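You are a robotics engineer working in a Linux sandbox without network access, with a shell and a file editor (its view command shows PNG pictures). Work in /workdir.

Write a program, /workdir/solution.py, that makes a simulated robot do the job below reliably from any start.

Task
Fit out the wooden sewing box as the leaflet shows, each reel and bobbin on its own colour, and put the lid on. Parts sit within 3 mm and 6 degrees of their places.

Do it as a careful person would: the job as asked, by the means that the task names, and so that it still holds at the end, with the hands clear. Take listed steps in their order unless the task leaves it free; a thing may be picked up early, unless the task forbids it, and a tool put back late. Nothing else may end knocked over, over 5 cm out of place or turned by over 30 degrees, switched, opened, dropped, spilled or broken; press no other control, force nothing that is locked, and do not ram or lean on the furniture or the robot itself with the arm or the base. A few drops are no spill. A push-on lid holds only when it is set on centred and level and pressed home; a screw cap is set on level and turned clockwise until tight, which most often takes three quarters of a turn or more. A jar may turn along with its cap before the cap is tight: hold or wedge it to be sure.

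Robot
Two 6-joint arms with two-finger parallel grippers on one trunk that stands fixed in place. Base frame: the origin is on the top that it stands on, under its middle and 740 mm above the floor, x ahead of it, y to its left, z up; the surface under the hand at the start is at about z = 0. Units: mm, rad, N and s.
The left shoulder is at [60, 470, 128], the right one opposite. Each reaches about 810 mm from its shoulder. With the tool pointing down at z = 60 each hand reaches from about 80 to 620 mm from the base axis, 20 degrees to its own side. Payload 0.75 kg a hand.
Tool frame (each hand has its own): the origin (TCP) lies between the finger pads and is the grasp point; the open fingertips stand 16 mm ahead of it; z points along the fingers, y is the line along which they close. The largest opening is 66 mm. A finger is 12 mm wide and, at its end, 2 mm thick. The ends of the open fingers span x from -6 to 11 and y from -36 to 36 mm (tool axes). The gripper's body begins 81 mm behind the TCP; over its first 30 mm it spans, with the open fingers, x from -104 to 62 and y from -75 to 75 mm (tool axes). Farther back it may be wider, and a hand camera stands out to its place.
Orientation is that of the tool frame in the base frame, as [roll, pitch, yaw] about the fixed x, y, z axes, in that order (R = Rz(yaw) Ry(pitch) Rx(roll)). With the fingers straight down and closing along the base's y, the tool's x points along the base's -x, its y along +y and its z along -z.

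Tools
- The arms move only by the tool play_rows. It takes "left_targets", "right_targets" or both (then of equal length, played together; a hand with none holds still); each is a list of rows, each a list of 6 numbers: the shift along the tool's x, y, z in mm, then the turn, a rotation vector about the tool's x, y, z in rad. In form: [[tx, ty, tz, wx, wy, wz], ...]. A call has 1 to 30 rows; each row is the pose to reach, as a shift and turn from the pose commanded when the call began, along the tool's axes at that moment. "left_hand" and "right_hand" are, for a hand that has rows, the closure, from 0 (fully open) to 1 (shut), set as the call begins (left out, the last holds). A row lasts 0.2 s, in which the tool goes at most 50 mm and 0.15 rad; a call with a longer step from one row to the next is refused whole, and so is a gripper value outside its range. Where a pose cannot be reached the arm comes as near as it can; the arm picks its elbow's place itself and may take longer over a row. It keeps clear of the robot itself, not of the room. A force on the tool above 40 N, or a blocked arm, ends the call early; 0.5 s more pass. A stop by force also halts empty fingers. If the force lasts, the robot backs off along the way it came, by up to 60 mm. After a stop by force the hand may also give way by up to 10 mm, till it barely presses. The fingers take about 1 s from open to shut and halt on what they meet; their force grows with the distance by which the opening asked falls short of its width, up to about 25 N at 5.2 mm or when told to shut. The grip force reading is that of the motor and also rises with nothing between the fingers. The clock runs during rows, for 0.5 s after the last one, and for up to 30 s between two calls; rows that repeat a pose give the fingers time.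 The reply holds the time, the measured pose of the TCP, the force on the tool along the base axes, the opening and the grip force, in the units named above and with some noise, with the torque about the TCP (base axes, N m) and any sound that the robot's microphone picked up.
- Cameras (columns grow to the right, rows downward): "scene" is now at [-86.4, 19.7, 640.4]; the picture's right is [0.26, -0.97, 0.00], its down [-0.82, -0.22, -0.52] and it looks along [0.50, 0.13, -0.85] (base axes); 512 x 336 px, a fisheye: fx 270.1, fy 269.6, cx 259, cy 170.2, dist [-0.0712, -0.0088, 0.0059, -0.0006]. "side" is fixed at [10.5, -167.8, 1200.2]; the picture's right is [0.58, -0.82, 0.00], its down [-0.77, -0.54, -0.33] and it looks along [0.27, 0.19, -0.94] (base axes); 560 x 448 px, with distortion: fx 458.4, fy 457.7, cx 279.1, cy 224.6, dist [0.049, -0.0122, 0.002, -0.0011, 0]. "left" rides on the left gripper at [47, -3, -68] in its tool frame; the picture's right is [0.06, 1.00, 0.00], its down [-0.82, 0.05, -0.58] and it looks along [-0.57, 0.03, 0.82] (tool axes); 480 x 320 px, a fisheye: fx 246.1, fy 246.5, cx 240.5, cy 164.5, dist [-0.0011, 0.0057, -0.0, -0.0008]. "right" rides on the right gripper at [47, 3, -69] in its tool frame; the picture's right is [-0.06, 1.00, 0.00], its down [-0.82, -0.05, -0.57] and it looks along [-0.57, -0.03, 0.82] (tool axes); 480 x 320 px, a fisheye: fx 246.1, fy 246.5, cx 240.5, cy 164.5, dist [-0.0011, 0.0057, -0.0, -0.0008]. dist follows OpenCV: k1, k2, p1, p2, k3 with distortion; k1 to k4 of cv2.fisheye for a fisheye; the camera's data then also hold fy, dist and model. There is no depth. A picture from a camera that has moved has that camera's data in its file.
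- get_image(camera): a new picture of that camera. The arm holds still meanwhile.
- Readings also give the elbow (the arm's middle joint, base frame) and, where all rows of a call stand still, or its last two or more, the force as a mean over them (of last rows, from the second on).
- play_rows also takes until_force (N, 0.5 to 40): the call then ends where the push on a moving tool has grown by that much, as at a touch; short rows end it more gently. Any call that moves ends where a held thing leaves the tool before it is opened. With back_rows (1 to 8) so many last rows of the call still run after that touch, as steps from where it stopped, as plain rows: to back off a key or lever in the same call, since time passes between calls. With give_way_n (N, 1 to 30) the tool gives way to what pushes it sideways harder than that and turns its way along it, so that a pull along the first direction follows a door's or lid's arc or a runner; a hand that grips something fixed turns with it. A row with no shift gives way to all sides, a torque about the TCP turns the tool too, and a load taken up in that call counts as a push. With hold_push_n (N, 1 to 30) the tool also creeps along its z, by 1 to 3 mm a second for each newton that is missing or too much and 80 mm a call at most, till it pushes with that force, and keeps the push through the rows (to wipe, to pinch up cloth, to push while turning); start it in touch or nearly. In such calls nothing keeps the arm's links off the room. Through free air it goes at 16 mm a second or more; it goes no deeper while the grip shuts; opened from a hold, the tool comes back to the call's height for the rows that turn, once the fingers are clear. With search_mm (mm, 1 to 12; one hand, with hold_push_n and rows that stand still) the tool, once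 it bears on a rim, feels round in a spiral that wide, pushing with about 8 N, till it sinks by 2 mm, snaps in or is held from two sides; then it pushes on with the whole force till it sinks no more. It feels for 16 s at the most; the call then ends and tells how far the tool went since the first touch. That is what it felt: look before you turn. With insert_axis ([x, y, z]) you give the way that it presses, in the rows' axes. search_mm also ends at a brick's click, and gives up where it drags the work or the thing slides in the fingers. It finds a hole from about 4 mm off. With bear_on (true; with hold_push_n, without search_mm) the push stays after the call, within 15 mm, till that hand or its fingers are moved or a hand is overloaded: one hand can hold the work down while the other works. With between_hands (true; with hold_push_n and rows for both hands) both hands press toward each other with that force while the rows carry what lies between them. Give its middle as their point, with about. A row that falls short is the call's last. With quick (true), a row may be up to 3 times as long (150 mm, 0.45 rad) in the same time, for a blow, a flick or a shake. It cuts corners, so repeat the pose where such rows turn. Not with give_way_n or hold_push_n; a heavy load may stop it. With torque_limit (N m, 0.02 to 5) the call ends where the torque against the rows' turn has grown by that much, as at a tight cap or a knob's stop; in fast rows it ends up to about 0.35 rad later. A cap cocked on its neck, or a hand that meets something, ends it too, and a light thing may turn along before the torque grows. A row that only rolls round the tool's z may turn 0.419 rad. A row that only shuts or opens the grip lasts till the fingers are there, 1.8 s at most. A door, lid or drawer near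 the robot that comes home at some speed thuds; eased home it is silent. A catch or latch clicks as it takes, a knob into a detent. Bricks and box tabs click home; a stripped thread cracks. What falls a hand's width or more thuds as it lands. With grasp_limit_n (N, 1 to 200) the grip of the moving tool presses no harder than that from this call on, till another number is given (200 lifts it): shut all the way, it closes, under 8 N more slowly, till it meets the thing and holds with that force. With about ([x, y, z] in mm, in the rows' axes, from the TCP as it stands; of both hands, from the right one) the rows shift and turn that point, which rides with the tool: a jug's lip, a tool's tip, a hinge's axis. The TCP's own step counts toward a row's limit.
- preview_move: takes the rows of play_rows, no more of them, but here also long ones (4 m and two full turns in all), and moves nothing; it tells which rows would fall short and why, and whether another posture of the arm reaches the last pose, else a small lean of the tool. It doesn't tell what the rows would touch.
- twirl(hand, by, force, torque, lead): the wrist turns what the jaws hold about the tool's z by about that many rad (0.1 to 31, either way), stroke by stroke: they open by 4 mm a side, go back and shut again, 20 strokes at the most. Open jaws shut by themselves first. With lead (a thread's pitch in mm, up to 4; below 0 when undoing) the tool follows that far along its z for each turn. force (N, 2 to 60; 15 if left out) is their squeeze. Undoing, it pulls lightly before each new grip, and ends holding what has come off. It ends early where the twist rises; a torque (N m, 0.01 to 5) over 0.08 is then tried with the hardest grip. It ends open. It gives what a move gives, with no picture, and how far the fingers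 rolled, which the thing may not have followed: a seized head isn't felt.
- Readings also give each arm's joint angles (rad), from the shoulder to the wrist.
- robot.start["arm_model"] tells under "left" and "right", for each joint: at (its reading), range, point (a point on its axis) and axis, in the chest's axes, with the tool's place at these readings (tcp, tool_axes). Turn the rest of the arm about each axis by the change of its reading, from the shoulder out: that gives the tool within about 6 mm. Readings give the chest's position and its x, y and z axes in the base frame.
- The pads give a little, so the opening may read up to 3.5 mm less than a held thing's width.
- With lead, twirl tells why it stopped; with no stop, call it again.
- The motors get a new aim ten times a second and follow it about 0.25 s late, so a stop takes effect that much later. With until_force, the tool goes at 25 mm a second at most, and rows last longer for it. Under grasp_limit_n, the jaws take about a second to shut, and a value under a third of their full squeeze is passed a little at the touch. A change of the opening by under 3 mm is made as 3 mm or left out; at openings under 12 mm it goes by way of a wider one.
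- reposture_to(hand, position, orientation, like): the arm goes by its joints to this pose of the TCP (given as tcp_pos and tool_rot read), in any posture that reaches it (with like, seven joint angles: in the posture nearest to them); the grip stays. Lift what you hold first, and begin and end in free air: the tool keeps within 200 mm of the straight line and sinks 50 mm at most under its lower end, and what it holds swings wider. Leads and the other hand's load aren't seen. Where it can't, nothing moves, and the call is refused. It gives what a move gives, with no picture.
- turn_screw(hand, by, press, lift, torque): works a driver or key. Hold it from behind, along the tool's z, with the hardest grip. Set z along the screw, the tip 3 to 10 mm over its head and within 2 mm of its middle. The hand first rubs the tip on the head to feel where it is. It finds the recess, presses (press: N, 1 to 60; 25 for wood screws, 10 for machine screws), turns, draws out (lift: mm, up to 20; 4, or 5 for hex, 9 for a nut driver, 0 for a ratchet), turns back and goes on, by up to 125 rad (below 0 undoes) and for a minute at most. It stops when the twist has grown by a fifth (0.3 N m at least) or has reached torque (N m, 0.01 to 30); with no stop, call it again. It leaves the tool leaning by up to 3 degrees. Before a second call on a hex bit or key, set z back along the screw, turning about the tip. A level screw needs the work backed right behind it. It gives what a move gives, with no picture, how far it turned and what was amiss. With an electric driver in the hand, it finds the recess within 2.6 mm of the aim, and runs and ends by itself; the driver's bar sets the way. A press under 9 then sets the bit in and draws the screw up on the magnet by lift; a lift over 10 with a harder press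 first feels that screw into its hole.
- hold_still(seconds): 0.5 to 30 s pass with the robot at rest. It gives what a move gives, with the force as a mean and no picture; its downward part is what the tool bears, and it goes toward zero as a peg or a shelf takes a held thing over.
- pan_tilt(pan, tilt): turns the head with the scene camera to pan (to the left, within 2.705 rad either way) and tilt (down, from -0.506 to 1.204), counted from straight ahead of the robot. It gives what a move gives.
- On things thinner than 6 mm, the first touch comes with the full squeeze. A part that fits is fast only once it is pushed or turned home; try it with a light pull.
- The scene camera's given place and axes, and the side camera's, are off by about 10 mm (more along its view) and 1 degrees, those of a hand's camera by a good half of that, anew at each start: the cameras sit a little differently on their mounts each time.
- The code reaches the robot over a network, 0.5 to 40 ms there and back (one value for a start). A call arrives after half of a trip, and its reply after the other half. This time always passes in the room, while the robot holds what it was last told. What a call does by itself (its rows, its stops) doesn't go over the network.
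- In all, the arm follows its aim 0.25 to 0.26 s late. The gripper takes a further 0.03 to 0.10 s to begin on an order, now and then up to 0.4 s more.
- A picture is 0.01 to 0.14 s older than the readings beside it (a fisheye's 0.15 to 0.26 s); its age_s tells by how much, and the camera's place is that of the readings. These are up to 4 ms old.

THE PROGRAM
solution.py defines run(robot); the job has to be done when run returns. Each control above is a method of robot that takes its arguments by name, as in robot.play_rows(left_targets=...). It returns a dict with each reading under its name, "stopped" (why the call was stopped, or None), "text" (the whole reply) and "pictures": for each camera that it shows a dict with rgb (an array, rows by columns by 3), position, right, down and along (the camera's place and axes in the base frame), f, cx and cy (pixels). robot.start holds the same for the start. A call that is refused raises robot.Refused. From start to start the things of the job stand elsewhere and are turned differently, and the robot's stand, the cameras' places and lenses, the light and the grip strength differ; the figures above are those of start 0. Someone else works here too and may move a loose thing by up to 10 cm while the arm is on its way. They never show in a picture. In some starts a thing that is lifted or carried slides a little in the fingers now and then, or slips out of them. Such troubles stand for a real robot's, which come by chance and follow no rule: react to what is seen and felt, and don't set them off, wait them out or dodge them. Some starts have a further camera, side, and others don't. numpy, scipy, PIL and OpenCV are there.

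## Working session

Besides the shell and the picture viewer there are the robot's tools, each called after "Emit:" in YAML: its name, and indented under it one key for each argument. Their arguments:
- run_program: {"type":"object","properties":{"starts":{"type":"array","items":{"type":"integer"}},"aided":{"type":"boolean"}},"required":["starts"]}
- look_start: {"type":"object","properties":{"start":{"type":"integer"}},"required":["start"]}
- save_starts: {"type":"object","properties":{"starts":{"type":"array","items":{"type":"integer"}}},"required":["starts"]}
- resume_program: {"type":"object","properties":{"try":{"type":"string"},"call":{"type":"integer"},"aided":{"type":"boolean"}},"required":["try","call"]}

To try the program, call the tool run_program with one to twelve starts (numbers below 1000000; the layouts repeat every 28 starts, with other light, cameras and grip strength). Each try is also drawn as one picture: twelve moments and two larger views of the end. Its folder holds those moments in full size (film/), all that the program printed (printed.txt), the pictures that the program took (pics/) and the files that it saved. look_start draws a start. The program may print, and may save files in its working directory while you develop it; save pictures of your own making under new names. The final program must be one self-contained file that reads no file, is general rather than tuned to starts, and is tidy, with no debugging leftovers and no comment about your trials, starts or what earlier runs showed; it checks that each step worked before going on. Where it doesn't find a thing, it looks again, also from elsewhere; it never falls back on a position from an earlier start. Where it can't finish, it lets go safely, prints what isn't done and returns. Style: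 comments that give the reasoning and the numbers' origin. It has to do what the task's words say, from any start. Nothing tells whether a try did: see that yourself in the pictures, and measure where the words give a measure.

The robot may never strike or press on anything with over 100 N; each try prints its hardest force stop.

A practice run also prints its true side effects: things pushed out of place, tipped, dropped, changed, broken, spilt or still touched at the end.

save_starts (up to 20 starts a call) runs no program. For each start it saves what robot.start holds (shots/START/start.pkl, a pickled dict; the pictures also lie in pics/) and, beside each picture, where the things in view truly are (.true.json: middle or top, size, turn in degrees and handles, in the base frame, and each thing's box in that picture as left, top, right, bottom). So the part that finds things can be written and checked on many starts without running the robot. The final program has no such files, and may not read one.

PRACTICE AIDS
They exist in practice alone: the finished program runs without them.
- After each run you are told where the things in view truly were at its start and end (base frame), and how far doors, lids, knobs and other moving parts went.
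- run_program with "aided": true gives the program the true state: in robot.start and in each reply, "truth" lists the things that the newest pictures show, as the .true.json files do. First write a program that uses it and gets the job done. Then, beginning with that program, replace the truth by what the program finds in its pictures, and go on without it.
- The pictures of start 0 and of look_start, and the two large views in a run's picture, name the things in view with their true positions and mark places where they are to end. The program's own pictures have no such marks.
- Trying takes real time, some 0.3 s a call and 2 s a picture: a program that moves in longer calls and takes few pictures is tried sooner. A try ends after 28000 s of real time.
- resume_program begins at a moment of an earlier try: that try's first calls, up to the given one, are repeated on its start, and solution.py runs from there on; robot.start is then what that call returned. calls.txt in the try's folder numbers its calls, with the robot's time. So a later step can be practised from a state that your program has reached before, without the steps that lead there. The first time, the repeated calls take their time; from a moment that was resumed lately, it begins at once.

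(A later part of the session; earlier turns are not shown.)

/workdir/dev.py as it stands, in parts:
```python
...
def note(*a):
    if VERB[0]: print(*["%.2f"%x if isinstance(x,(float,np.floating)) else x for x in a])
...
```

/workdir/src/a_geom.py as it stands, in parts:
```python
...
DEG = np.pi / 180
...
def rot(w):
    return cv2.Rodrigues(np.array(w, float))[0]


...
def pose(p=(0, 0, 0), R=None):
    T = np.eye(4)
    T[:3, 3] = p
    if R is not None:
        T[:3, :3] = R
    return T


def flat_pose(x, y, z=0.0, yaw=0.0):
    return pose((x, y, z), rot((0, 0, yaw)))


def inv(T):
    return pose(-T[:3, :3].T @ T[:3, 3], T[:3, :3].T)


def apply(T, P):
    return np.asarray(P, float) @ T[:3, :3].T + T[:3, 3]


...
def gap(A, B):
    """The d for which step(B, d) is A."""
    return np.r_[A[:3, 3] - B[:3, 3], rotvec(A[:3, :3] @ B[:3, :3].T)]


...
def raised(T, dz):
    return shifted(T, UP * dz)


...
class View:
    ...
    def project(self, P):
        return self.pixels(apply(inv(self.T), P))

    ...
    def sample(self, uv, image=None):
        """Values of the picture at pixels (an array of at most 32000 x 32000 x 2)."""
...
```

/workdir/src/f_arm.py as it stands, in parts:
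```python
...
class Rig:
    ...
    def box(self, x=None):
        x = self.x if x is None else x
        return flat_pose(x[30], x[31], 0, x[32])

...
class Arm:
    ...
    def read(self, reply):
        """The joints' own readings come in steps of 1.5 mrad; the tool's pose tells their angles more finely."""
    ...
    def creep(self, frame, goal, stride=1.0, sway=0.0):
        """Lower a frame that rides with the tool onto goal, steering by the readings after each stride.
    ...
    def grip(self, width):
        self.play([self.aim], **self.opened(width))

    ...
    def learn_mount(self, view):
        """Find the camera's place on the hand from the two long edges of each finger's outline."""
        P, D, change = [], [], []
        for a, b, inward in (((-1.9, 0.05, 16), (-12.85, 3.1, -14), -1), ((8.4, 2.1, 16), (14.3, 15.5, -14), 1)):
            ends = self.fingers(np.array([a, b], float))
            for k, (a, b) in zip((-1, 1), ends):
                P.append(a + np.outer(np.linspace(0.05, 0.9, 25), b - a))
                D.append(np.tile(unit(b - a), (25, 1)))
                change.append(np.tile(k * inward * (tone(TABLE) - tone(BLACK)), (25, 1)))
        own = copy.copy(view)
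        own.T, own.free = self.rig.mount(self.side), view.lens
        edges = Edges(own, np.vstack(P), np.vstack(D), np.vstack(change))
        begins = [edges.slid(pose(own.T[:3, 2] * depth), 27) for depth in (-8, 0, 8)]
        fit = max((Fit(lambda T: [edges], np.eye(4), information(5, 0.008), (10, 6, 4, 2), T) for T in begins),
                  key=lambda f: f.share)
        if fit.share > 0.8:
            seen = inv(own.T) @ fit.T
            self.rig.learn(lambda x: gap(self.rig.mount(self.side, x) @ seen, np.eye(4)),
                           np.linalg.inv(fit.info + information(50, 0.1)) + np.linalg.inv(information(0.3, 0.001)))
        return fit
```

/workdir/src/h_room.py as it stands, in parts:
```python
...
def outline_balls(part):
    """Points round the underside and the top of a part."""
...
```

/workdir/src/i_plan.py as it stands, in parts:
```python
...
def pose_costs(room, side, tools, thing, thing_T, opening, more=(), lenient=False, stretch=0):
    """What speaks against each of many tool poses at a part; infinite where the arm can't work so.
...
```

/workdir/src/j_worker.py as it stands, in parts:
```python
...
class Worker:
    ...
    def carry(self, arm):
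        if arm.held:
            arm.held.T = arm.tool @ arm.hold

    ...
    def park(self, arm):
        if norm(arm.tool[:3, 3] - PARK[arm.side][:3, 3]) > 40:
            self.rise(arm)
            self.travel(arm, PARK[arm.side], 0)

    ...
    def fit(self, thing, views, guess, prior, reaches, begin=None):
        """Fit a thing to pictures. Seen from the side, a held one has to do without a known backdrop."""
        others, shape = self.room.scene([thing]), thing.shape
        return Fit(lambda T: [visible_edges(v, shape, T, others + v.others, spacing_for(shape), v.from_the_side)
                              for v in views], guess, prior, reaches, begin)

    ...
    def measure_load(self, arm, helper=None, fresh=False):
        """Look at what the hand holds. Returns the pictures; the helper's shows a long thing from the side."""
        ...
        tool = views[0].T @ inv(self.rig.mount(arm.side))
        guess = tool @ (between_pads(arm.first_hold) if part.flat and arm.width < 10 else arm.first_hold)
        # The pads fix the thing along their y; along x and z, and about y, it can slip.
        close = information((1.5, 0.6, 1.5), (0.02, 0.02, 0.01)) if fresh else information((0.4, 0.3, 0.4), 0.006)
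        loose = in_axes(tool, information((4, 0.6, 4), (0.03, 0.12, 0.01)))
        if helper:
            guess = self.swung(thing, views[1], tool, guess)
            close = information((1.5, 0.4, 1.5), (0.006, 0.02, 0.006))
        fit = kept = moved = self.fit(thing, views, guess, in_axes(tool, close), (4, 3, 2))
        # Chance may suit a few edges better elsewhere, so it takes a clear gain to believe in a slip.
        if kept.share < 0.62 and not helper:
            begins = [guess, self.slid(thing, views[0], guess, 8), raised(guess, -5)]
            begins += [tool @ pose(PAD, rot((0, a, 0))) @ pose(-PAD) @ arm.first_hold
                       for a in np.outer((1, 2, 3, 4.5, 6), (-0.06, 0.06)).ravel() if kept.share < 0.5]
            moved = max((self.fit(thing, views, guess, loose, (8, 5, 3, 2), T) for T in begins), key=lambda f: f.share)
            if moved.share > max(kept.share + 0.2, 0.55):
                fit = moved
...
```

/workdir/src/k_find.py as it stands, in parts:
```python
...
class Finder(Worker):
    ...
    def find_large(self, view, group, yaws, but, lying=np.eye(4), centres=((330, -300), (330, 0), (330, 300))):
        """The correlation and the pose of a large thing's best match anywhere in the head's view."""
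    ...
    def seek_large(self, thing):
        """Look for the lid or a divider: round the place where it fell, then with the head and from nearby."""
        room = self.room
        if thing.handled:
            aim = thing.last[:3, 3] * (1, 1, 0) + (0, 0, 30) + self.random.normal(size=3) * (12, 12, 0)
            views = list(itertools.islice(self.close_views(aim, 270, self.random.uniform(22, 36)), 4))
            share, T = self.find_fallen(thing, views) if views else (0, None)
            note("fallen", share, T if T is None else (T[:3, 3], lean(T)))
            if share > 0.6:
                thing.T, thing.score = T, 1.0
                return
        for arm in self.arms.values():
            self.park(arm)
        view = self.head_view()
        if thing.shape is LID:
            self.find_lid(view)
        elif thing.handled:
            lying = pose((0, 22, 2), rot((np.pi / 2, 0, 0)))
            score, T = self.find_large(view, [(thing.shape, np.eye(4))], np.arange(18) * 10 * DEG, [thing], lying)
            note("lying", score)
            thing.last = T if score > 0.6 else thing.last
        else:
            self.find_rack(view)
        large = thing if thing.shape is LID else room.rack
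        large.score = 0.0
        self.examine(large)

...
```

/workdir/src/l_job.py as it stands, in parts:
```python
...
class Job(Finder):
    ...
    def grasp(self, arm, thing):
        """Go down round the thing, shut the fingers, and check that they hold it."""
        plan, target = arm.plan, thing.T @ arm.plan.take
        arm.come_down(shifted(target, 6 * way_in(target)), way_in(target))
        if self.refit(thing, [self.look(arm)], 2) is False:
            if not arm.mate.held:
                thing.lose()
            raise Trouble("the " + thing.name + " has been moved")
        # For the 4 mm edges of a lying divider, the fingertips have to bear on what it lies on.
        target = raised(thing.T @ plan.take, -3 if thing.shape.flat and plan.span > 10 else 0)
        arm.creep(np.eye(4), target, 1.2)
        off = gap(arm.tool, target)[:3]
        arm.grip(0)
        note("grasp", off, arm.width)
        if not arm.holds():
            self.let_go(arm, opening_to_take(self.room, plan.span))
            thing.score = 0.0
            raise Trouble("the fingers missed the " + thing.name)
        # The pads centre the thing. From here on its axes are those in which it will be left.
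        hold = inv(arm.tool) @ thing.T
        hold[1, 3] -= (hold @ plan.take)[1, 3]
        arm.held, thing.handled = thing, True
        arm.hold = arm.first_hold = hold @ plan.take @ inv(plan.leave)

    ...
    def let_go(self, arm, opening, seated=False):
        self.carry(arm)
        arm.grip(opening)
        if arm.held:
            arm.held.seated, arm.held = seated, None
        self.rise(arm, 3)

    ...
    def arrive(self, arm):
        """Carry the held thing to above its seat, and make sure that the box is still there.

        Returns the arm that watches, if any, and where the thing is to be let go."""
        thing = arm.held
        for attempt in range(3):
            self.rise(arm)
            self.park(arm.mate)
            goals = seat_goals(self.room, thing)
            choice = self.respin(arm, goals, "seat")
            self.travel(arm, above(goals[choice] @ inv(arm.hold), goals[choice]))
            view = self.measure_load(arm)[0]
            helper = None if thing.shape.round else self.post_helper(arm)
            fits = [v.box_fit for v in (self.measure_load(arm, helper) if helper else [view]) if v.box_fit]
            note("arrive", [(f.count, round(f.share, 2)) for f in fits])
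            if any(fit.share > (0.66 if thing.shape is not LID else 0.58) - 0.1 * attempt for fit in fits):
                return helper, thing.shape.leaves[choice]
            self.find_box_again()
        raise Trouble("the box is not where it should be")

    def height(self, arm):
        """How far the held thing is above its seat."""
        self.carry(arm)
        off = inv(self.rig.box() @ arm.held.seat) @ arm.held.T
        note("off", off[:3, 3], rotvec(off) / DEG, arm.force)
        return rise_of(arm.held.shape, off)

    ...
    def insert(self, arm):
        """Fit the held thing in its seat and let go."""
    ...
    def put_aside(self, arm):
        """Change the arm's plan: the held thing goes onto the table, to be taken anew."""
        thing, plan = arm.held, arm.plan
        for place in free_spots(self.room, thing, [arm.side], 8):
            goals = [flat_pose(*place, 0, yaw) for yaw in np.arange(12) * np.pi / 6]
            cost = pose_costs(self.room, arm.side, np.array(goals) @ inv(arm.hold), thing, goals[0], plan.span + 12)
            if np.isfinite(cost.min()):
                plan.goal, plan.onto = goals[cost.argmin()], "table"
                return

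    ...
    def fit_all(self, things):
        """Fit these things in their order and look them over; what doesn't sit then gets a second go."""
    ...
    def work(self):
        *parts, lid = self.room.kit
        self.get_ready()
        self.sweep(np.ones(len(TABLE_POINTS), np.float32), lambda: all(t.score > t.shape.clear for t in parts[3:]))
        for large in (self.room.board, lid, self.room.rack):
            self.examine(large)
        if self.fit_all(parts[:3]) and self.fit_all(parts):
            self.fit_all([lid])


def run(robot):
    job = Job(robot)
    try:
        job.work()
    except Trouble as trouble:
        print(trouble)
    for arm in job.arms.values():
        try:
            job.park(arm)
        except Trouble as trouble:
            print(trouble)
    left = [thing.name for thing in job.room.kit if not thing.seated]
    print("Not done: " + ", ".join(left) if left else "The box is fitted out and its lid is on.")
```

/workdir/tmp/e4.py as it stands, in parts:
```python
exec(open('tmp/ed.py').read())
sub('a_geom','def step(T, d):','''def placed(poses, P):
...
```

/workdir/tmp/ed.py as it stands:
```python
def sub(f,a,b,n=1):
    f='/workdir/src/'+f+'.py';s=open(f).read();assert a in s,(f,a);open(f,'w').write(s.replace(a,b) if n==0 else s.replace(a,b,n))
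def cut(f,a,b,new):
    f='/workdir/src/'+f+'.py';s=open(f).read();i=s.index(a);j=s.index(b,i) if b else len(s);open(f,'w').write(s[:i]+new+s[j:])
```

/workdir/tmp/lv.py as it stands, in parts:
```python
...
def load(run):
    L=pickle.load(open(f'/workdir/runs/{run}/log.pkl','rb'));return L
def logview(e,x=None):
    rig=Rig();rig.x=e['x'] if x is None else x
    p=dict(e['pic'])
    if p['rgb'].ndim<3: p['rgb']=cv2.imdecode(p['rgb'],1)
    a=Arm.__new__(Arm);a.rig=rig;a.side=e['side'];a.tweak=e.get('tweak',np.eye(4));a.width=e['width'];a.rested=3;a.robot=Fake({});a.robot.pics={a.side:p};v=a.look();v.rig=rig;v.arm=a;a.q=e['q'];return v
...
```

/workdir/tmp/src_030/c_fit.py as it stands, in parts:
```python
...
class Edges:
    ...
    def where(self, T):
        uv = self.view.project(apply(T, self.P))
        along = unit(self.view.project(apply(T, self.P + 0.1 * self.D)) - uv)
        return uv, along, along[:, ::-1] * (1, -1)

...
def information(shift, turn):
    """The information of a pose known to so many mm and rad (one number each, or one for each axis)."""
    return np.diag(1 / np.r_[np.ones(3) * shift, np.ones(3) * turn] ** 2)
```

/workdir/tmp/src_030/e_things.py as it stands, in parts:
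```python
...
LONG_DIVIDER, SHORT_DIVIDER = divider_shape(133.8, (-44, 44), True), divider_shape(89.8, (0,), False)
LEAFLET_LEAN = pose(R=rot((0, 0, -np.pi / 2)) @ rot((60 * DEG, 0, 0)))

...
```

```bash
cd /workdir; grep -n "note(\|TAG" src/*.py | cut -c1-190; cat build devhead.py devtail.py
```

```text
src/j_worker.py:187:        note("refit", thing.name, fit.count, fit.share, gap(fit.T, thing.T)[:3])
src/j_worker.py:197:        note("stands", [(fit.count, round(fit.share, 2)) for fit in fits])
src/j_worker.py:226:        note("load", kept.count, kept.share, moved.share, gap(inv(tool) @ fit.T, arm.first_hold) * (1, 1, 1, 57, 57, 57), "w", arm.width)
src/k_find.py:42:            note("head", fit.count, fit.share, gap(fit.T, self.rig.box()) * (1, 1, 1, 57, 57, 57))
src/k_find.py:60:        note("box", score)
src/k_find.py:70:            note("wall", axis, at)
src/k_find.py:81:        note("rack", score)
src/k_find.py:90:        note("lid", score)
src/k_find.py:115:            note("calibrate", arm.side, view and view.box_fit and (view.box_fit.count, round(view.box_fit.share, 2), round(view.box_fit.surprise)))
src/k_find.py:147:                note("sweep", arm.side, gain.max(), need.mean())
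src/k_find.py:180:                    note("large", thing.name, reach, seen, score, fit.count, fit.share, gap(fit.T, thing.T)[:2])
src/k_find.py:251:        note("check", thing.name, score, thing.score)
src/k_find.py:298:            note("found", thing.name, score, middle.round(), lean(T))
src/k_find.py:333:        note("study", thing.name, scores, lean(T), T[:3, 3])
src/k_find.py:403:            note("fallen", share, T if T is None else (T[:3, 3], lean(T)))
src/k_find.py:415:            note("lying", score)
src/k_find.py:443:            note("mount", arm.learn_mount(view).share)
src/l_job.py:20:            note("refused", trouble)
src/l_job.py:54:        note("grasp", off, arm.width)
src/l_job.py:77:                note("preview refused", plan.cost)
src/l_job.py:105:        note("==", thing.name, plan.side, plan.onto, plan.cost, thing.T[:3, 3], lean(thing.T))
src/l_job.py:153:            note("helper", view and view.box_fit and view.box_fit.share)
src/l_job.py:167:        note("spin", cost[0, 0], cost.min(1))
src/l_job.py:189:            note("arrive", [(f.count, round(f.share, 2)) for f in fits])
src/l_job.py:199:        note("off", off[:3, 3], rotvec(off) / DEG, arm.force)
src/l_job.py:207:                note("centre", strides, miss[:3])
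src/l_job.py:264:                note("attempts", attempt + 1)
src/l_job.py:323:        note("sits", thing.name, len(views), fit.count, fit.share, exact.share, aside, rise_of(part, off), lean(off) / DEG)
src/l_job.py:388:                note("TROUBLE", trouble)
src/l_job.py:402:                TAG[0] = thing.name
src/l_job.py:405:            TAG[0] = "review"
#!/bin/bash
cd /workdir; cat devhead.py src/[a-y]_*.py $1 devtail.py > solution.py; python -c "import ast;ast.parse(open('solution.py').read())"; python -m pyflakes solution.py 2>/dev/null | grep -v "imported but\|redefinition"
import pickle,time,sys
import numpy as np
np.set_printoptions(suppress=True,linewidth=200,precision=1)
LOG=[];TAG=[''];NOTES=[]
def note(*a):
    s=' '.join('%.2f'%x if isinstance(x,(float,np.floating)) else str(x).replace('np.float64','') for x in a);NOTES.append('%3d '%len(LOG)+s)

_look=Arm.look
def look_logged(a):
    real=a.robot
    class F:
        def get_image(s,camera): s.o=real.get_image(camera=camera);return s.o
        def play_rows(s,**k): return real.play_rows(**k)
    f=a.robot=F()
    try: v=_look(a)
    finally: a.robot=real
    p=dict(f.o['pictures'][a.side]);p['rgb']=cv2.imencode('.jpg',p['rgb'],[1,97,cv2.IMWRITE_JPEG_SAMPLING_FACTOR,cv2.IMWRITE_JPEG_SAMPLING_FACTOR_444])[1]
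    J=JOB[0]
    LOG.append(dict(side=a.side,pic=p,tag=TAG[0],q=a.q,aim=a.aim,width=a.width,x=a.rig.x.copy(),tweak=a.tweak,force=a.force,truth=f.o.get('truth'),hold=a.hold,held=a.held and a.held.name,
        things=[(t.name,t.T) for t in (J.room.rack,J.room.board,J.room.leaflet,*J.room.kit)],seated=[t.seated for t in J.room.kit],walls={k:w.T for k,w in J.room.walls.items()},other=(a.mate.q,a.mate.width)));return v
Arm.look=look_logged;JOB=[]
_hv=Finder.head_view
HEAD=[]
def hv(s):
    v=_hv(s);HEAD.append(copy.copy(v));HEAD[-1].smooth=HEAD[-1].others=None;HEAD[-1]=HEAD[-1].__dict__;return v
Finder.head_view=hv
_init=Worker.__init__
def init_logged(s,robot): _init(s,robot);JOB.append(s)
Worker.__init__=init_logged
def from_truth(room,tr):
    by={t.name:t for t in room.kit}
    for t in tr:
        n=t['name'];c=np.array(t['centre'],float);yaw=t['yaw']*DEG
        if 'box' in n: room.rig.put_box(flat_pose(c[0],c[1],0,yaw),5);continue
        if n=='long divider':
            T=flat_pose(c[0],c[1],8,yaw);by[n].T=T;room.rack.T=T@flat_pose(0,32,-8)
            for th,y in zip(room.kit[1:3],(32,64)): th.T=T@flat_pose(0,y)
            continue
        if n=='short divider': continue
        th=by[n.replace(' cotton','').replace(' plastic','').replace('round ','').replace('silver ','')]
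        R=rot((0,0,yaw+np.pi/2))@rot((0,t.get('tilt',0)*DEG,0));th.T=pose(c-R[:,2]*th.shape.height/2,R)
    a,b=by['red bobbin'].T[:3,3],by['blue bobbin'].T[:3,3];d=b-a;m=(a+b)/2
    room.board.T=flat_pose(m[0],m[1],0,np.arctan2(d[1],d[0])-np.pi/2)@flat_pose(-8,0)
_run=globals().get('run')
def run(robot):
    t0=time.process_time()
    try: (globals().get('run2') or _run)(robot)
    finally:
        pickle.dump(dict(log=LOG,head=HEAD,start=robot.start),open('log.pkl','wb'));open('notes.txt','w').write('\n'.join(NOTES)+'\n');print('cpu',round(time.process_time()-t0),'pictures',len(LOG))
```

```bash
cd /workdir; cat src/a_geom.py src/d_chain.py src/g_box.py
```

```text
import copy
import itertools

import cv2
import numpy as np
from scipy.optimize import least_squares
from scipy.spatial.transform import Rotation

# ----------------------------------------------------------------------------------------------
# Poses (4 x 4 matrices, mm and rad) and cameras
# ----------------------------------------------------------------------------------------------
UP = np.array([0.0, 0.0, 1.0])
DEG = np.pi / 180
norm = np.linalg.norm


def unit(v):
    return v / np.maximum(norm(v, axis=-1, keepdims=True), 1e-12)


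def wrap(angle, period=2 * np.pi):
    return (angle + period / 2) % period - period / 2


def rot(w):
    return cv2.Rodrigues(np.array(w, float))[0]


def rotvec(R):
    return Rotation.from_matrix(R[:3, :3]).as_rotvec()


def pose(p=(0, 0, 0), R=None):
    T = np.eye(4)
    T[:3, 3] = p
    if R is not None:
        T[:3, :3] = R
    return T


def flat_pose(x, y, z=0.0, yaw=0.0):
    return pose((x, y, z), rot((0, 0, yaw)))


def inv(T):
    return pose(-T[:3, :3].T @ T[:3, 3], T[:3, :3].T)


def apply(T, P):
    return np.asarray(P, float) @ T[:3, :3].T + T[:3, 3]


def placed(poses, P):
    """Points at each of many poses (poses x points x 3)."""
    return np.moveaxis(poses[:, :3, :3] @ P.T + poses[:, :3, 3:], 1, 2)


def step(T, d):
    """T shifted by d[:3] and turned by d[3:] about its own origin, along the outer axes."""
    return pose(T[:3, 3] + d[:3], rot(d[3:]) @ T[:3, :3])


def gap(A, B):
    """The d for which step(B, d) is A."""
    return np.r_[A[:3, 3] - B[:3, 3], rotvec(A[:3, :3] @ B[:3, :3].T)]


def shifted(T, v):
    return pose(T[:3, 3] + v, T[:3, :3])


def raised(T, dz):
    return shifted(T, UP * dz)


def heading(T):
    return np.arctan2(T[1, 0], T[0, 0])


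def lean(T):
    return np.arccos(np.clip(T[2, 2], -1, 1))


def skew(v):
    return np.array([[0, -v[2], v[1]], [v[2], 0, -v[0]], [-v[1], v[0], 0]])


class View:
    """One picture of a fisheye camera, with the best knowledge T of where the camera was."""

    def __init__(self, picture):
        self.rgb = np.asarray(picture["rgb"])
        self.h, self.w = self.rgb.shape[:2]
        self.focal = np.array([picture["f"], picture["fy"]], float)
        self.f = self.focal[0]
        self.centre = np.array([picture["cx"], picture["cy"]], float)
        self.dist = np.array(picture["dist"], float)
        u, _, vt = np.linalg.svd(np.stack([picture[k] for k in ("right", "down", "along")], 1))
        self.T = pose(picture["position"], u @ vt)
        self.box_seen, self.sharp, self.from_the_side = None, None, False
        self.smooth = cv2.GaussianBlur(self.rgb.astype(np.float32), (0, 0), 0.6)
        # The lens's image circle ends about 1.1 rad off the axis.
        rows, cols = np.mgrid[:self.h, :self.w]
        self.free = np.hypot(cols - self.centre[0], rows - self.centre[1]) < 1.07 * self.bend(1.07) * self.f

    def bend(self, angle):
        a2, k = angle * angle, self.dist
        return 1 + a2 * (k[0] + a2 * (k[1] + a2 * (k[2] + a2 * k[3])))

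    def pixels(self, Q):
        """Pixels of points given in the camera's own axes."""
        r = np.maximum(np.hypot(Q[..., 0], Q[..., 1]), 1e-9)
        angle = np.minimum(np.arctan2(r, Q[..., 2]), 1.5)
        return Q[..., :2] * (angle * self.bend(angle) / r)[..., None] * self.focal + self.centre

    def project(self, P):
        return self.pixels(apply(inv(self.T), P))

    def rays(self, uv):
        """Unit rays of pixels, in the camera's own axes."""
        xy = (np.asarray(uv, float) - self.centre) / self.focal
        r = np.maximum(norm(xy, axis=-1), 1e-9)
        angle = r
        for _ in range(6):
            angle = r / self.bend(angle)
        return np.concatenate([xy * (np.sin(angle) / r)[..., None], np.cos(angle)[..., None]], -1)

    def on_level(self, uv, z):
        """Where the rays of pixels meet the level z."""
        d = self.rays(uv) @ self.T[:3, :3].T
        return self.T[:3, 3] + d * ((z - self.T[2, 3]) / np.minimum(d[..., 2:], -1e-3))

    def sees(self, uv, margin=2):
        """Which pixels lie in the picture and are not hidden by the robot."""
        col, row = np.round(uv[..., 0]).astype(int), np.round(uv[..., 1]).astype(int)
        inside = (col >= margin) & (col < self.w - margin) & (row >= margin) & (row < self.h - margin)
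        return inside & self.free[np.clip(row, 0, self.h - 1), np.clip(col, 0, self.w - 1)]

    def sample(self, uv, image=None):
        """Values of the picture at pixels (an array of at most 32000 x 32000 x 2)."""
        image = self.smooth if image is None else image
        uv = uv.astype(np.float32)
        if uv.ndim == 2:
            return self.sample(uv[None], image)[0]
        return cv2.remap(image, uv[..., 0], uv[..., 1], cv2.INTER_LINEAR, borderMode=cv2.BORDER_REPLICATE)


# ----------------------------------------------------------------------------------------------
# The arms' geometry (from robot.start["arm_model"] and the task's figures)
# ----------------------------------------------------------------------------------------------
SHOULDER = {"left": np.array([60.0, 470.0, 128.0]), "right": np.array([60.0, -470.0, 128.0])}
ELBOW_OUT, UPPER_ARM, FOREARM, HAND = 59.5, 300.0, 300.0, 199.8
# Of the seven readings the third is idle, and the left arm counts its turns about z the other way.
JOINTS = [0, 1, 3, 4, 5, 6]
SENSE = {"left": np.array([-1, 1, 1, -1, 1, -1]), "right": np.ones(6)}
# The joints' ranges, less a margin for the lead that the aim needs. Past 1.34 rad toward the
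# middle the robot holds its waist back for its own safety; the elbow and the wrist stay bent.
RANGE = {"left": np.array([[-1.32, -1.73, 0.36, -2.97, 0.2, -2.97], [1.2, 1.14, 3.0, 2.97, 2.14, 2.97]]),
         "right": np.array([[-1.2, -1.73, 0.36, -2.97, 0.2, -2.97], [1.32, 1.14, 3.0, 2.97, 2.14, 2.97]])}
CAMERA = {"left": pose((47, -3, -68.85), rot((-0.4903, -0.4616, 1.4586))),
          "right": pose((47, 2.9, -68.5), rot((-0.4689, -0.4979, 1.5734)))}


def chain(side, q):
    """The tool's pose, and a point on each joint's axis with that axis."""
    R, p, points, axes = np.eye(3), SHOULDER[side], [], []
    links = ((0, 0, 0), (ELBOW_OUT, 0, UPPER_ARM), (0, 0, FOREARM), (0, 0, 0), (0, 0, 0), (0, 0, HAND))
    for angle, k, link in zip(q, (2, 1, 1, 2, 1, 2), links):
        points.append(p)
        axes.append(R[:, k])
        R = R @ rot(np.eye(3)[k] * angle)
        p = p + R @ link
    return pose(p, R), np.array(points), np.array(axes)


def jacobian(side, q, point):
    """How a point that rides with the tool shifts, and the tool turns, with each joint."""
    _, points, axes = chain(side, q)
    return np.c_[np.cross(axes, point - points), axes].T


def joints_for(side, T):
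    """The elbow-up joint angles for one or many tool poses; NaN where the wrist is out of reach."""
    wrist = T[..., :3, 3] - HAND * T[..., :3, 2] - SHOULDER[side]
    out, high, upper = np.hypot(wrist[..., 0], wrist[..., 1]), wrist[..., 2], np.hypot(ELBOW_OUT, UPPER_ARM)
    cos = (out ** 2 + high ** 2 - upper ** 2 - FOREARM ** 2) / (2 * upper * FOREARM)
    bend, crook = np.arccos(np.where(np.abs(cos) < 1, cos, np.nan)), np.arctan2(ELBOW_OUT, UPPER_ARM)
    waist = np.arctan2(wrist[..., 1], wrist[..., 0])
    shoulder = np.arctan2(out, high) - np.arctan2(FOREARM * np.sin(bend), upper + FOREARM * np.cos(bend)) - crook
    c, s = np.cos(waist)[..., None], np.sin(waist)[..., None]
    x, y, z = c * T[..., 0, :3] + s * T[..., 1, :3], c * T[..., 1, :3] - s * T[..., 0, :3], T[..., 2, :3]
    c, s = np.cos(shoulder + bend + crook)[..., None], np.sin(shoulder + bend + crook)[..., None]
    x, z = c * x - s * z, s * x + c * z
    return np.stack([waist, shoulder, bend + crook, np.arctan2(y[..., 2], x[..., 2]),
                     np.arccos(np.clip(z[..., 2], -1, 1)), np.arctan2(z[..., 1], -z[..., 0])], -1)


def slack(side, q):
    """How far the joints are from the nearest end of a range; below zero where they are past it."""
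    return np.nan_to_num(np.minimum(q - RANGE[side][0], RANGE[side][1] - q).min(-1), nan=-1.0)


def pointing(yaw=0.0, tilt=0.0):
    """The tool's axes: the hand camera looks toward yaw, and the fingers swing that way by tilt."""
    return rot((0, 0, yaw)) @ rot((0, np.pi - tilt, 0))


def see_box(rig, arm, view, others=(), slide=0):
    """Fit the box to a hand camera's picture and calibrate by it. Returns the fit, or None if it isn't there."""
    view.T, guess = rig.camera(arm.side, view.q), rig.box()
    seen = inv(view.T) @ guess

    def misfit(x):
        return gap(rig.camera(arm.side, view.q, x) @ seen, rig.box(x))

    # What the calibration can't explain: 0.3 mm and 1 mrad at the camera.
    lever = np.eye(6)
    lever[:3, 3:] = -skew(guess[:3, 3] - view.T[:3, 3])
    play = lever @ np.linalg.inv(information(0.3, 0.001)) @ lever.T
    J = rig.slope(misfit, rig.x)[1]
    prior = np.linalg.inv(J @ rig.P @ J.T + play + np.linalg.inv(information((3, 3, 0.1), (1e-4, 1e-4, 0.02))))
    fit = Fit(lambda T: [visible_edges(view, BOX, T, others)], guess, prior, (4, 2))
    if slide or fit.count > 150 and fit.share < 0.62:
        # In a posture that the calibration hasn't met, the box may show some 15 px off.
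        edges, turns = visible_edges(view, BOX, guess, others, 5), np.arange(-5, 6) * 0.015 if slide else (-0.015, 0, 0.015)
        if len(edges) > 50:
            fit = max(fit, Fit(lambda T: [visible_edges(view, BOX, T, others)], guess, prior, (10, 6, 3, 2),
                               edges.slid(guess, slide or 16, turns)), key=lambda f: f.share)
    if fit.count < 150 or fit.share < 0.55:
        return None
    seen, noise = inv(view.T) @ fit.T, np.linalg.inv(fit.info + information(50, 0.2)) + play
    rig.loosen_box(0.1)
    fit.surprise = rig.surprise(misfit, noise)
    if fit.surprise > 25:
        rig.loosen_box(10)
    rig.learn(misfit, noise)
    view.box_seen = seen
    anchor(rig, arm, view)
    return fit


def anchor(rig, arm, view):
    """Near the box, the picture tells better where the hand is than the calibration does."""
    if view.box_seen is not None:
        view.T = rig.box() @ inv(view.box_seen)
        arm.tweak = view.T @ inv(rig.camera(arm.side, view.q))
```

```bash
cd /workdir; cat tmp/lv.py | head -60; ls runs | sed 's/.*start//' | awk '{print $1%28}' | sort -n | uniq -c | tr '\n' ' '; cat py
```

```text
from dev import *
def load(run):
    L=pickle.load(open(f'/workdir/runs/{run}/log.pkl','rb'));return L
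def logview(e,x=None):
    rig=Rig();rig.x=e['x'] if x is None else x
    p=dict(e['pic'])
    if p['rgb'].ndim<3: p['rgb']=cv2.imdecode(p['rgb'],1)
    a=Arm.__new__(Arm);a.rig=rig;a.side=e['side'];a.tweak=e.get('tweak',np.eye(4));a.width=e['width'];a.rested=3;a.robot=Fake({});a.robot.pics={a.side:p};v=a.look();v.rig=rig;v.arm=a;a.q=e['q'];return v
def logroom(e):
    rig=Rig();rig.x=e['x'];room=Room(rig)
    for t,(n,T) in zip((room.rack,room.board,room.leaflet,*room.kit),e['things']): t.T=T
    return room
def crop(v,scene,p,h=56,s=3,sp=2,others=[]):
    im=overlay(v,scene,s,spacing=sp,others=others);uv=(v.project(np.array(p,float))+.5)*s
    return cv2.getRectSubPix(im,(2*h*s,2*h*s),tuple(map(float,uv)))[::-1,::-1]
     26 0       6 1       2 2       5 3       4 4       8 5       5 6       3 7       4 8       5 9       5 10       3 11       3 12       5 13       2 14       2 15       2 16       2 17       2 18       1 19       2 20       2 21       5 22       2 23       1 24       1 25       2 26       1 27 #!/bin/bash
cd /workdir; PYTHONPATH=$PYTHONPATH:/workdir OMP_NUM_THREADS=1 OPENBLAS_NUM_THREADS=1 exec python "$@"
```

```bash
cd /workdir; cat > tmp/colchk.py <<'E'
import glob,os,sys
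sys.path.insert(0,'/workdir/tmp')
from lv import *
done={}
for d in sorted(glob.glob('/workdir/runs/0*'),reverse=True):
    s=int(d.split('start')[1])%28
    if s in done or not os.path.exists(d+'/log.pkl'): continue
    try:
        L=load(os.path.basename(d))['log']
        e=L[3];v=logview(e);B=v.rig.box()
        if e['x'].shape!=(33,): continue
    except Exception as ex: continue
    # rectified top view of the reel side
    X,Y=np.meshgrid(np.arange(-140,140,1.),np.arange(96,-96,-1.))
    Z=np.where((abs(X)<38)&(Y>6)&(Y<82),38,10.3)
    im=v.sample(v.project(apply(B,np.stack([X,Y,Z],-1)))).astype(np.uint8)
    cv2.putText(im,str(s),(5,185),0,0.7,(255,255,255),2)
    done[s]=im
print(sorted(done))
ims=[done.get(s,np.zeros((192,280,3),np.uint8)) for s in range(30)]
cv2.imwrite('/workdir/tmp/o.png',np.vstack([np.hstack(ims[i:i+5]) for i in range(0,30,5)])[...,::-1])
E
./py tmp/colchk.py
```

```text
[0, 1, 2, 3, 4, 5, 6, 7, 8, 9, 10, 11, 12, 13, 14, 15, 16, 17, 18, 19, 20, 21, 22, 23, 24, 25, 26, 27]
```

View /workdir/tmp/o.png

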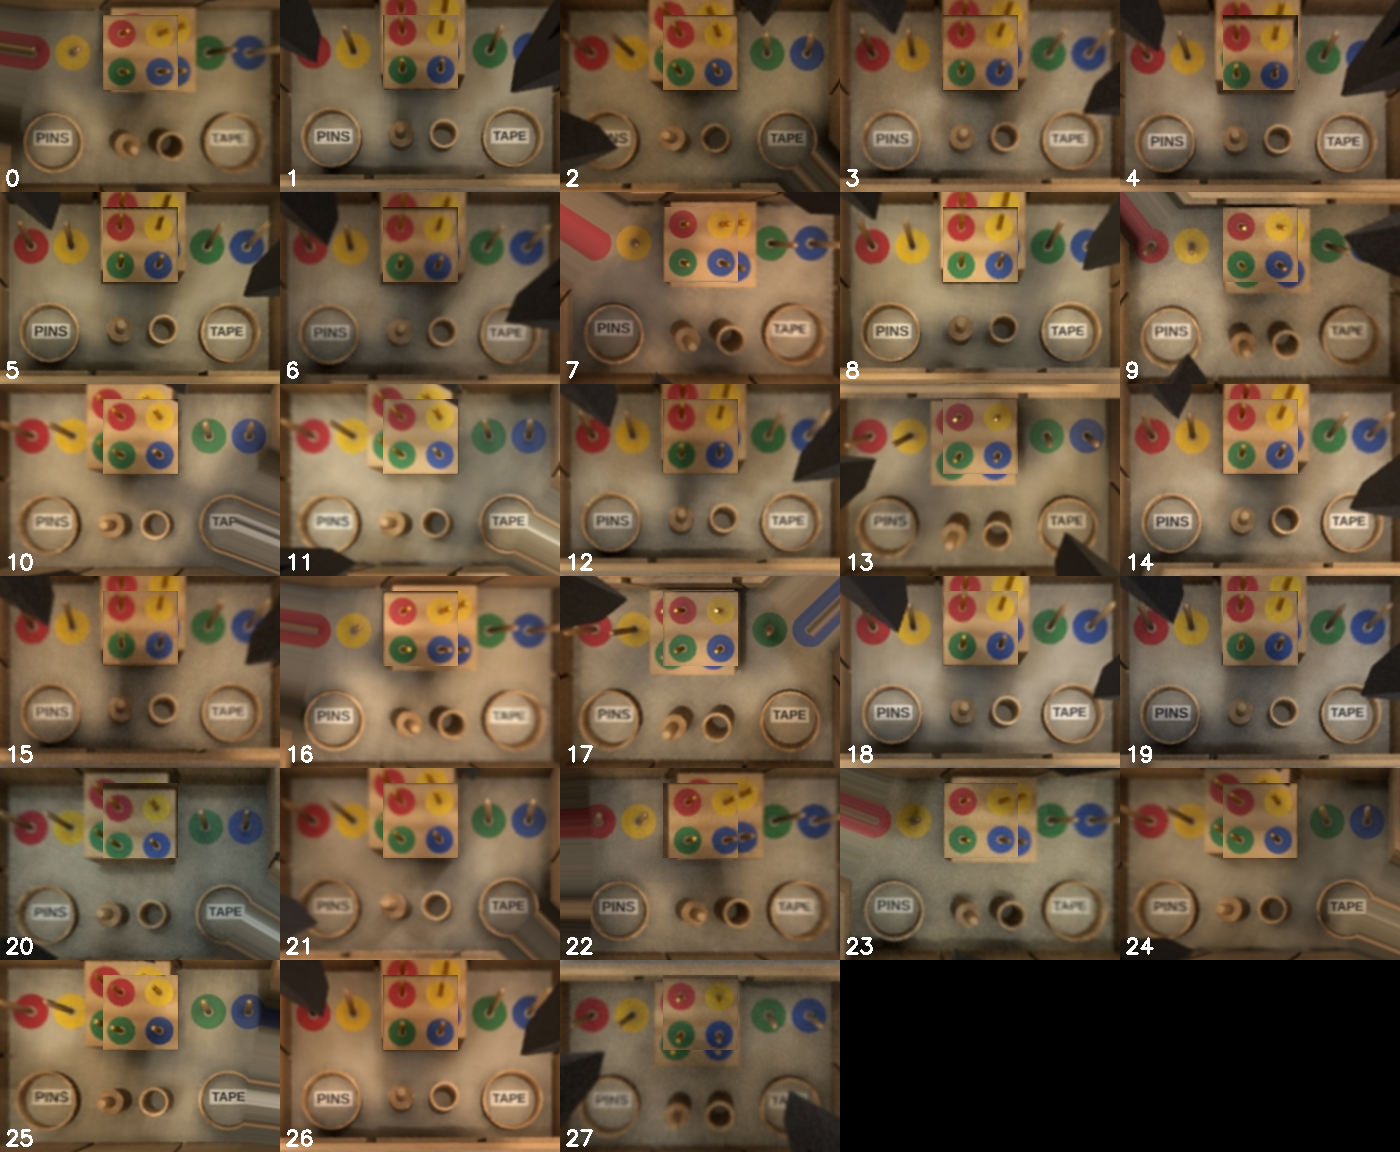

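```bash
cd /workdir; cp -r src tmp/src_033; cat > tmp/e50.py <<'E'
exec(open('tmp/ed.py').read())
sub('src/k_find.py','''            note("mount", arm.learn_mount(view).share)
''','''            arm.learn_mount(view)
''')
sub('src/f_arm.py','''np.linalg.inv(information(0.3, 0.001)))
        return fit
''','''np.linalg.inv(information(0.3, 0.001)))
''')
sub('src/j_worker.py','fit = kept = moved = self.fit(','fit = kept = self.fit(')
sub('src/j_worker.py','kept.count, kept.share, moved.share, gap','kept.count, kept.share, fit.share, gap')
sub('src/l_job.py','''        off = gap(arm.tool, target)[:3]
        arm.grip(0)
        note("grasp", off, arm.width)
''','''        arm.grip(0)
        note("grasp", gap(arm.tool, target)[:3], arm.width)
''')
sub('src/l_job.py','''            self.measure_load(arm, helper)
            self.height(arm)
            arm.creep''','''            self.measure_load(arm, helper)
            note("over", self.height(arm))
            arm.creep''')
sub('src/l_job.py','''            goals = [flat_pose(*place, 0, yaw) for yaw in np.arange(12) * np.pi / 6]
            cost = pose_costs(self.room, arm.side, np.array(goals) @ inv(arm.hold), thing, goals[0], plan.span + 12)
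''','''            # A divider that is held by its edges can only be laid flat.
            rests = LYING_DIVIDER if thing.shape.flat and plan.span > 10 else [np.eye(4)]
            goals = [flat_pose(*place, 0, yaw) @ rest for yaw in np.arange(12) * np.pi / 6 for rest in rests]
            cost = pose_costs(self.room, arm.side, np.array(goals) @ inv(arm.hold), thing, goals[0], plan.span + 12)
''')
sub('src/k_find.py','''            lying = pose((0, 22, 2), rot((np.pi / 2, 0, 0)))
            score, T = self.find_large(view, [(thing.shape, np.eye(4))], np.arange(18) * 10 * DEG, [thing], lying)
''','''            score, T = self.find_large(view, [(thing.shape, np.eye(4))], np.arange(18) * 10 * DEG, [thing], LYING_DIVIDER[0])
''')
sub('src/e_things.py','''LEAFLET_LEAN = pose(''','''LYING_DIVIDER = [pose((0, 22 * k, 2), rot((k * np.pi / 2, 0, 0))) for k in (1, -1)]
LEAFLET_LEAN = pose(''')
cut('src/l_job.py','def run(robot):','    left = [thing','''    def stand_down(self, arm):
        """Take a hand clear of the work. What it still holds is lowered till it bears on something, and left there."""
        if arm.held:
            self.carry(arm)
            lowest = apply(arm.held.T, outline_balls(arm.held.shape)[:, :3])[:, 2].min()
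            with contextlib.suppress(Trouble):
                arm.creep(np.eye(4), raised(arm.tool, -lowest - 3), 4)
            self.let_go(arm, arm.plan.span + 12)
        self.park(arm)


def run(robot):
    job = Job(robot)
    try:
        job.work()
    except Trouble as trouble:
        print(trouble)
    for arm in job.arms.values():
        try:
            job.stand_down(arm)
        except Trouble as trouble:
            print(trouble)
''')
sub('src/l_job.py','''            self.fit_all([lid])


    def stand_down''','''            self.fit_all([lid])

    def stand_down''')
sub('src/a_geom.py','import copy\n','import contextlib\nimport copy\n')
E
python tmp/e50.py; tail -32 src/l_job.py; cat tmp/ed.py
```

```text
                    return False
            TAG[0] = "review"
            views = list(itertools.islice(self.close_views(apply(self.rig.box(), UP * 30), 250, 20), 2))
            for thing in [t for t in things if t.seated]:
                self.inspect(thing, views)
            if all(thing.seated for thing in things):
                return True
        return False

    def work(self):
        *parts, lid = self.room.kit
        self.get_ready()
        self.sweep(np.ones(len(TABLE_POINTS), np.float32), lambda: all(t.score > t.shape.clear for t in parts[3:]))
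        for large in (self.room.board, lid, self.room.rack):
            self.examine(large)
        if self.fit_all(parts[:3]) and self.fit_all(parts):
            self.fit_all([lid])


def run(robot):
    job = Job(robot)
    try:
        job.work()
    except Trouble as trouble:
        print(trouble)
    for arm in job.arms.values():
        try:
            job.park(arm)
        except Trouble as trouble:
            print(trouble)
    left = [thing.name for thing in job.room.kit if not thing.seated]
    print("Not done: " + ", ".join(left) if left else "The box is fitted out and its lid is on.")
def sub(f,a,b,n=1):
    f='/workdir/src/'+f+'.py';s=open(f).read();assert a in s,(f,a);open(f,'w').write(s.replace(a,b) if n==0 else s.replace(a,b,n))
def cut(f,a,b,new):
    f='/workdir/src/'+f+'.py';s=open(f).read();i=s.index(a);j=s.index(b,i) if b else len(s);open(f,'w').write(s[:i]+new+s[j:])Traceback (most recent call last):
  File "/workdir/tmp/e50.py", line 2, in <module>
    sub('src/k_find.py','''            note("mount", arm.learn_mount(view).share)
    ~~~^^^^^^^^^^^^^^^^^^^^^^^^^^^^^^^^^^^^^^^^^^^^^^^^^^^^^^^^^^^^^^^^^^^^^^^^^^
    ''','''            arm.learn_mount(view)
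    ^^^^^^^^^^^^^^^^^^^^^^^^^^^^^^^^^^^^^^^^
    ''')
    ^^^^
  File "<string>", line 2, in sub
FileNotFoundError: [Errno 2] No such file or directory: '/workdir/src/src/k_find.py.py'
```

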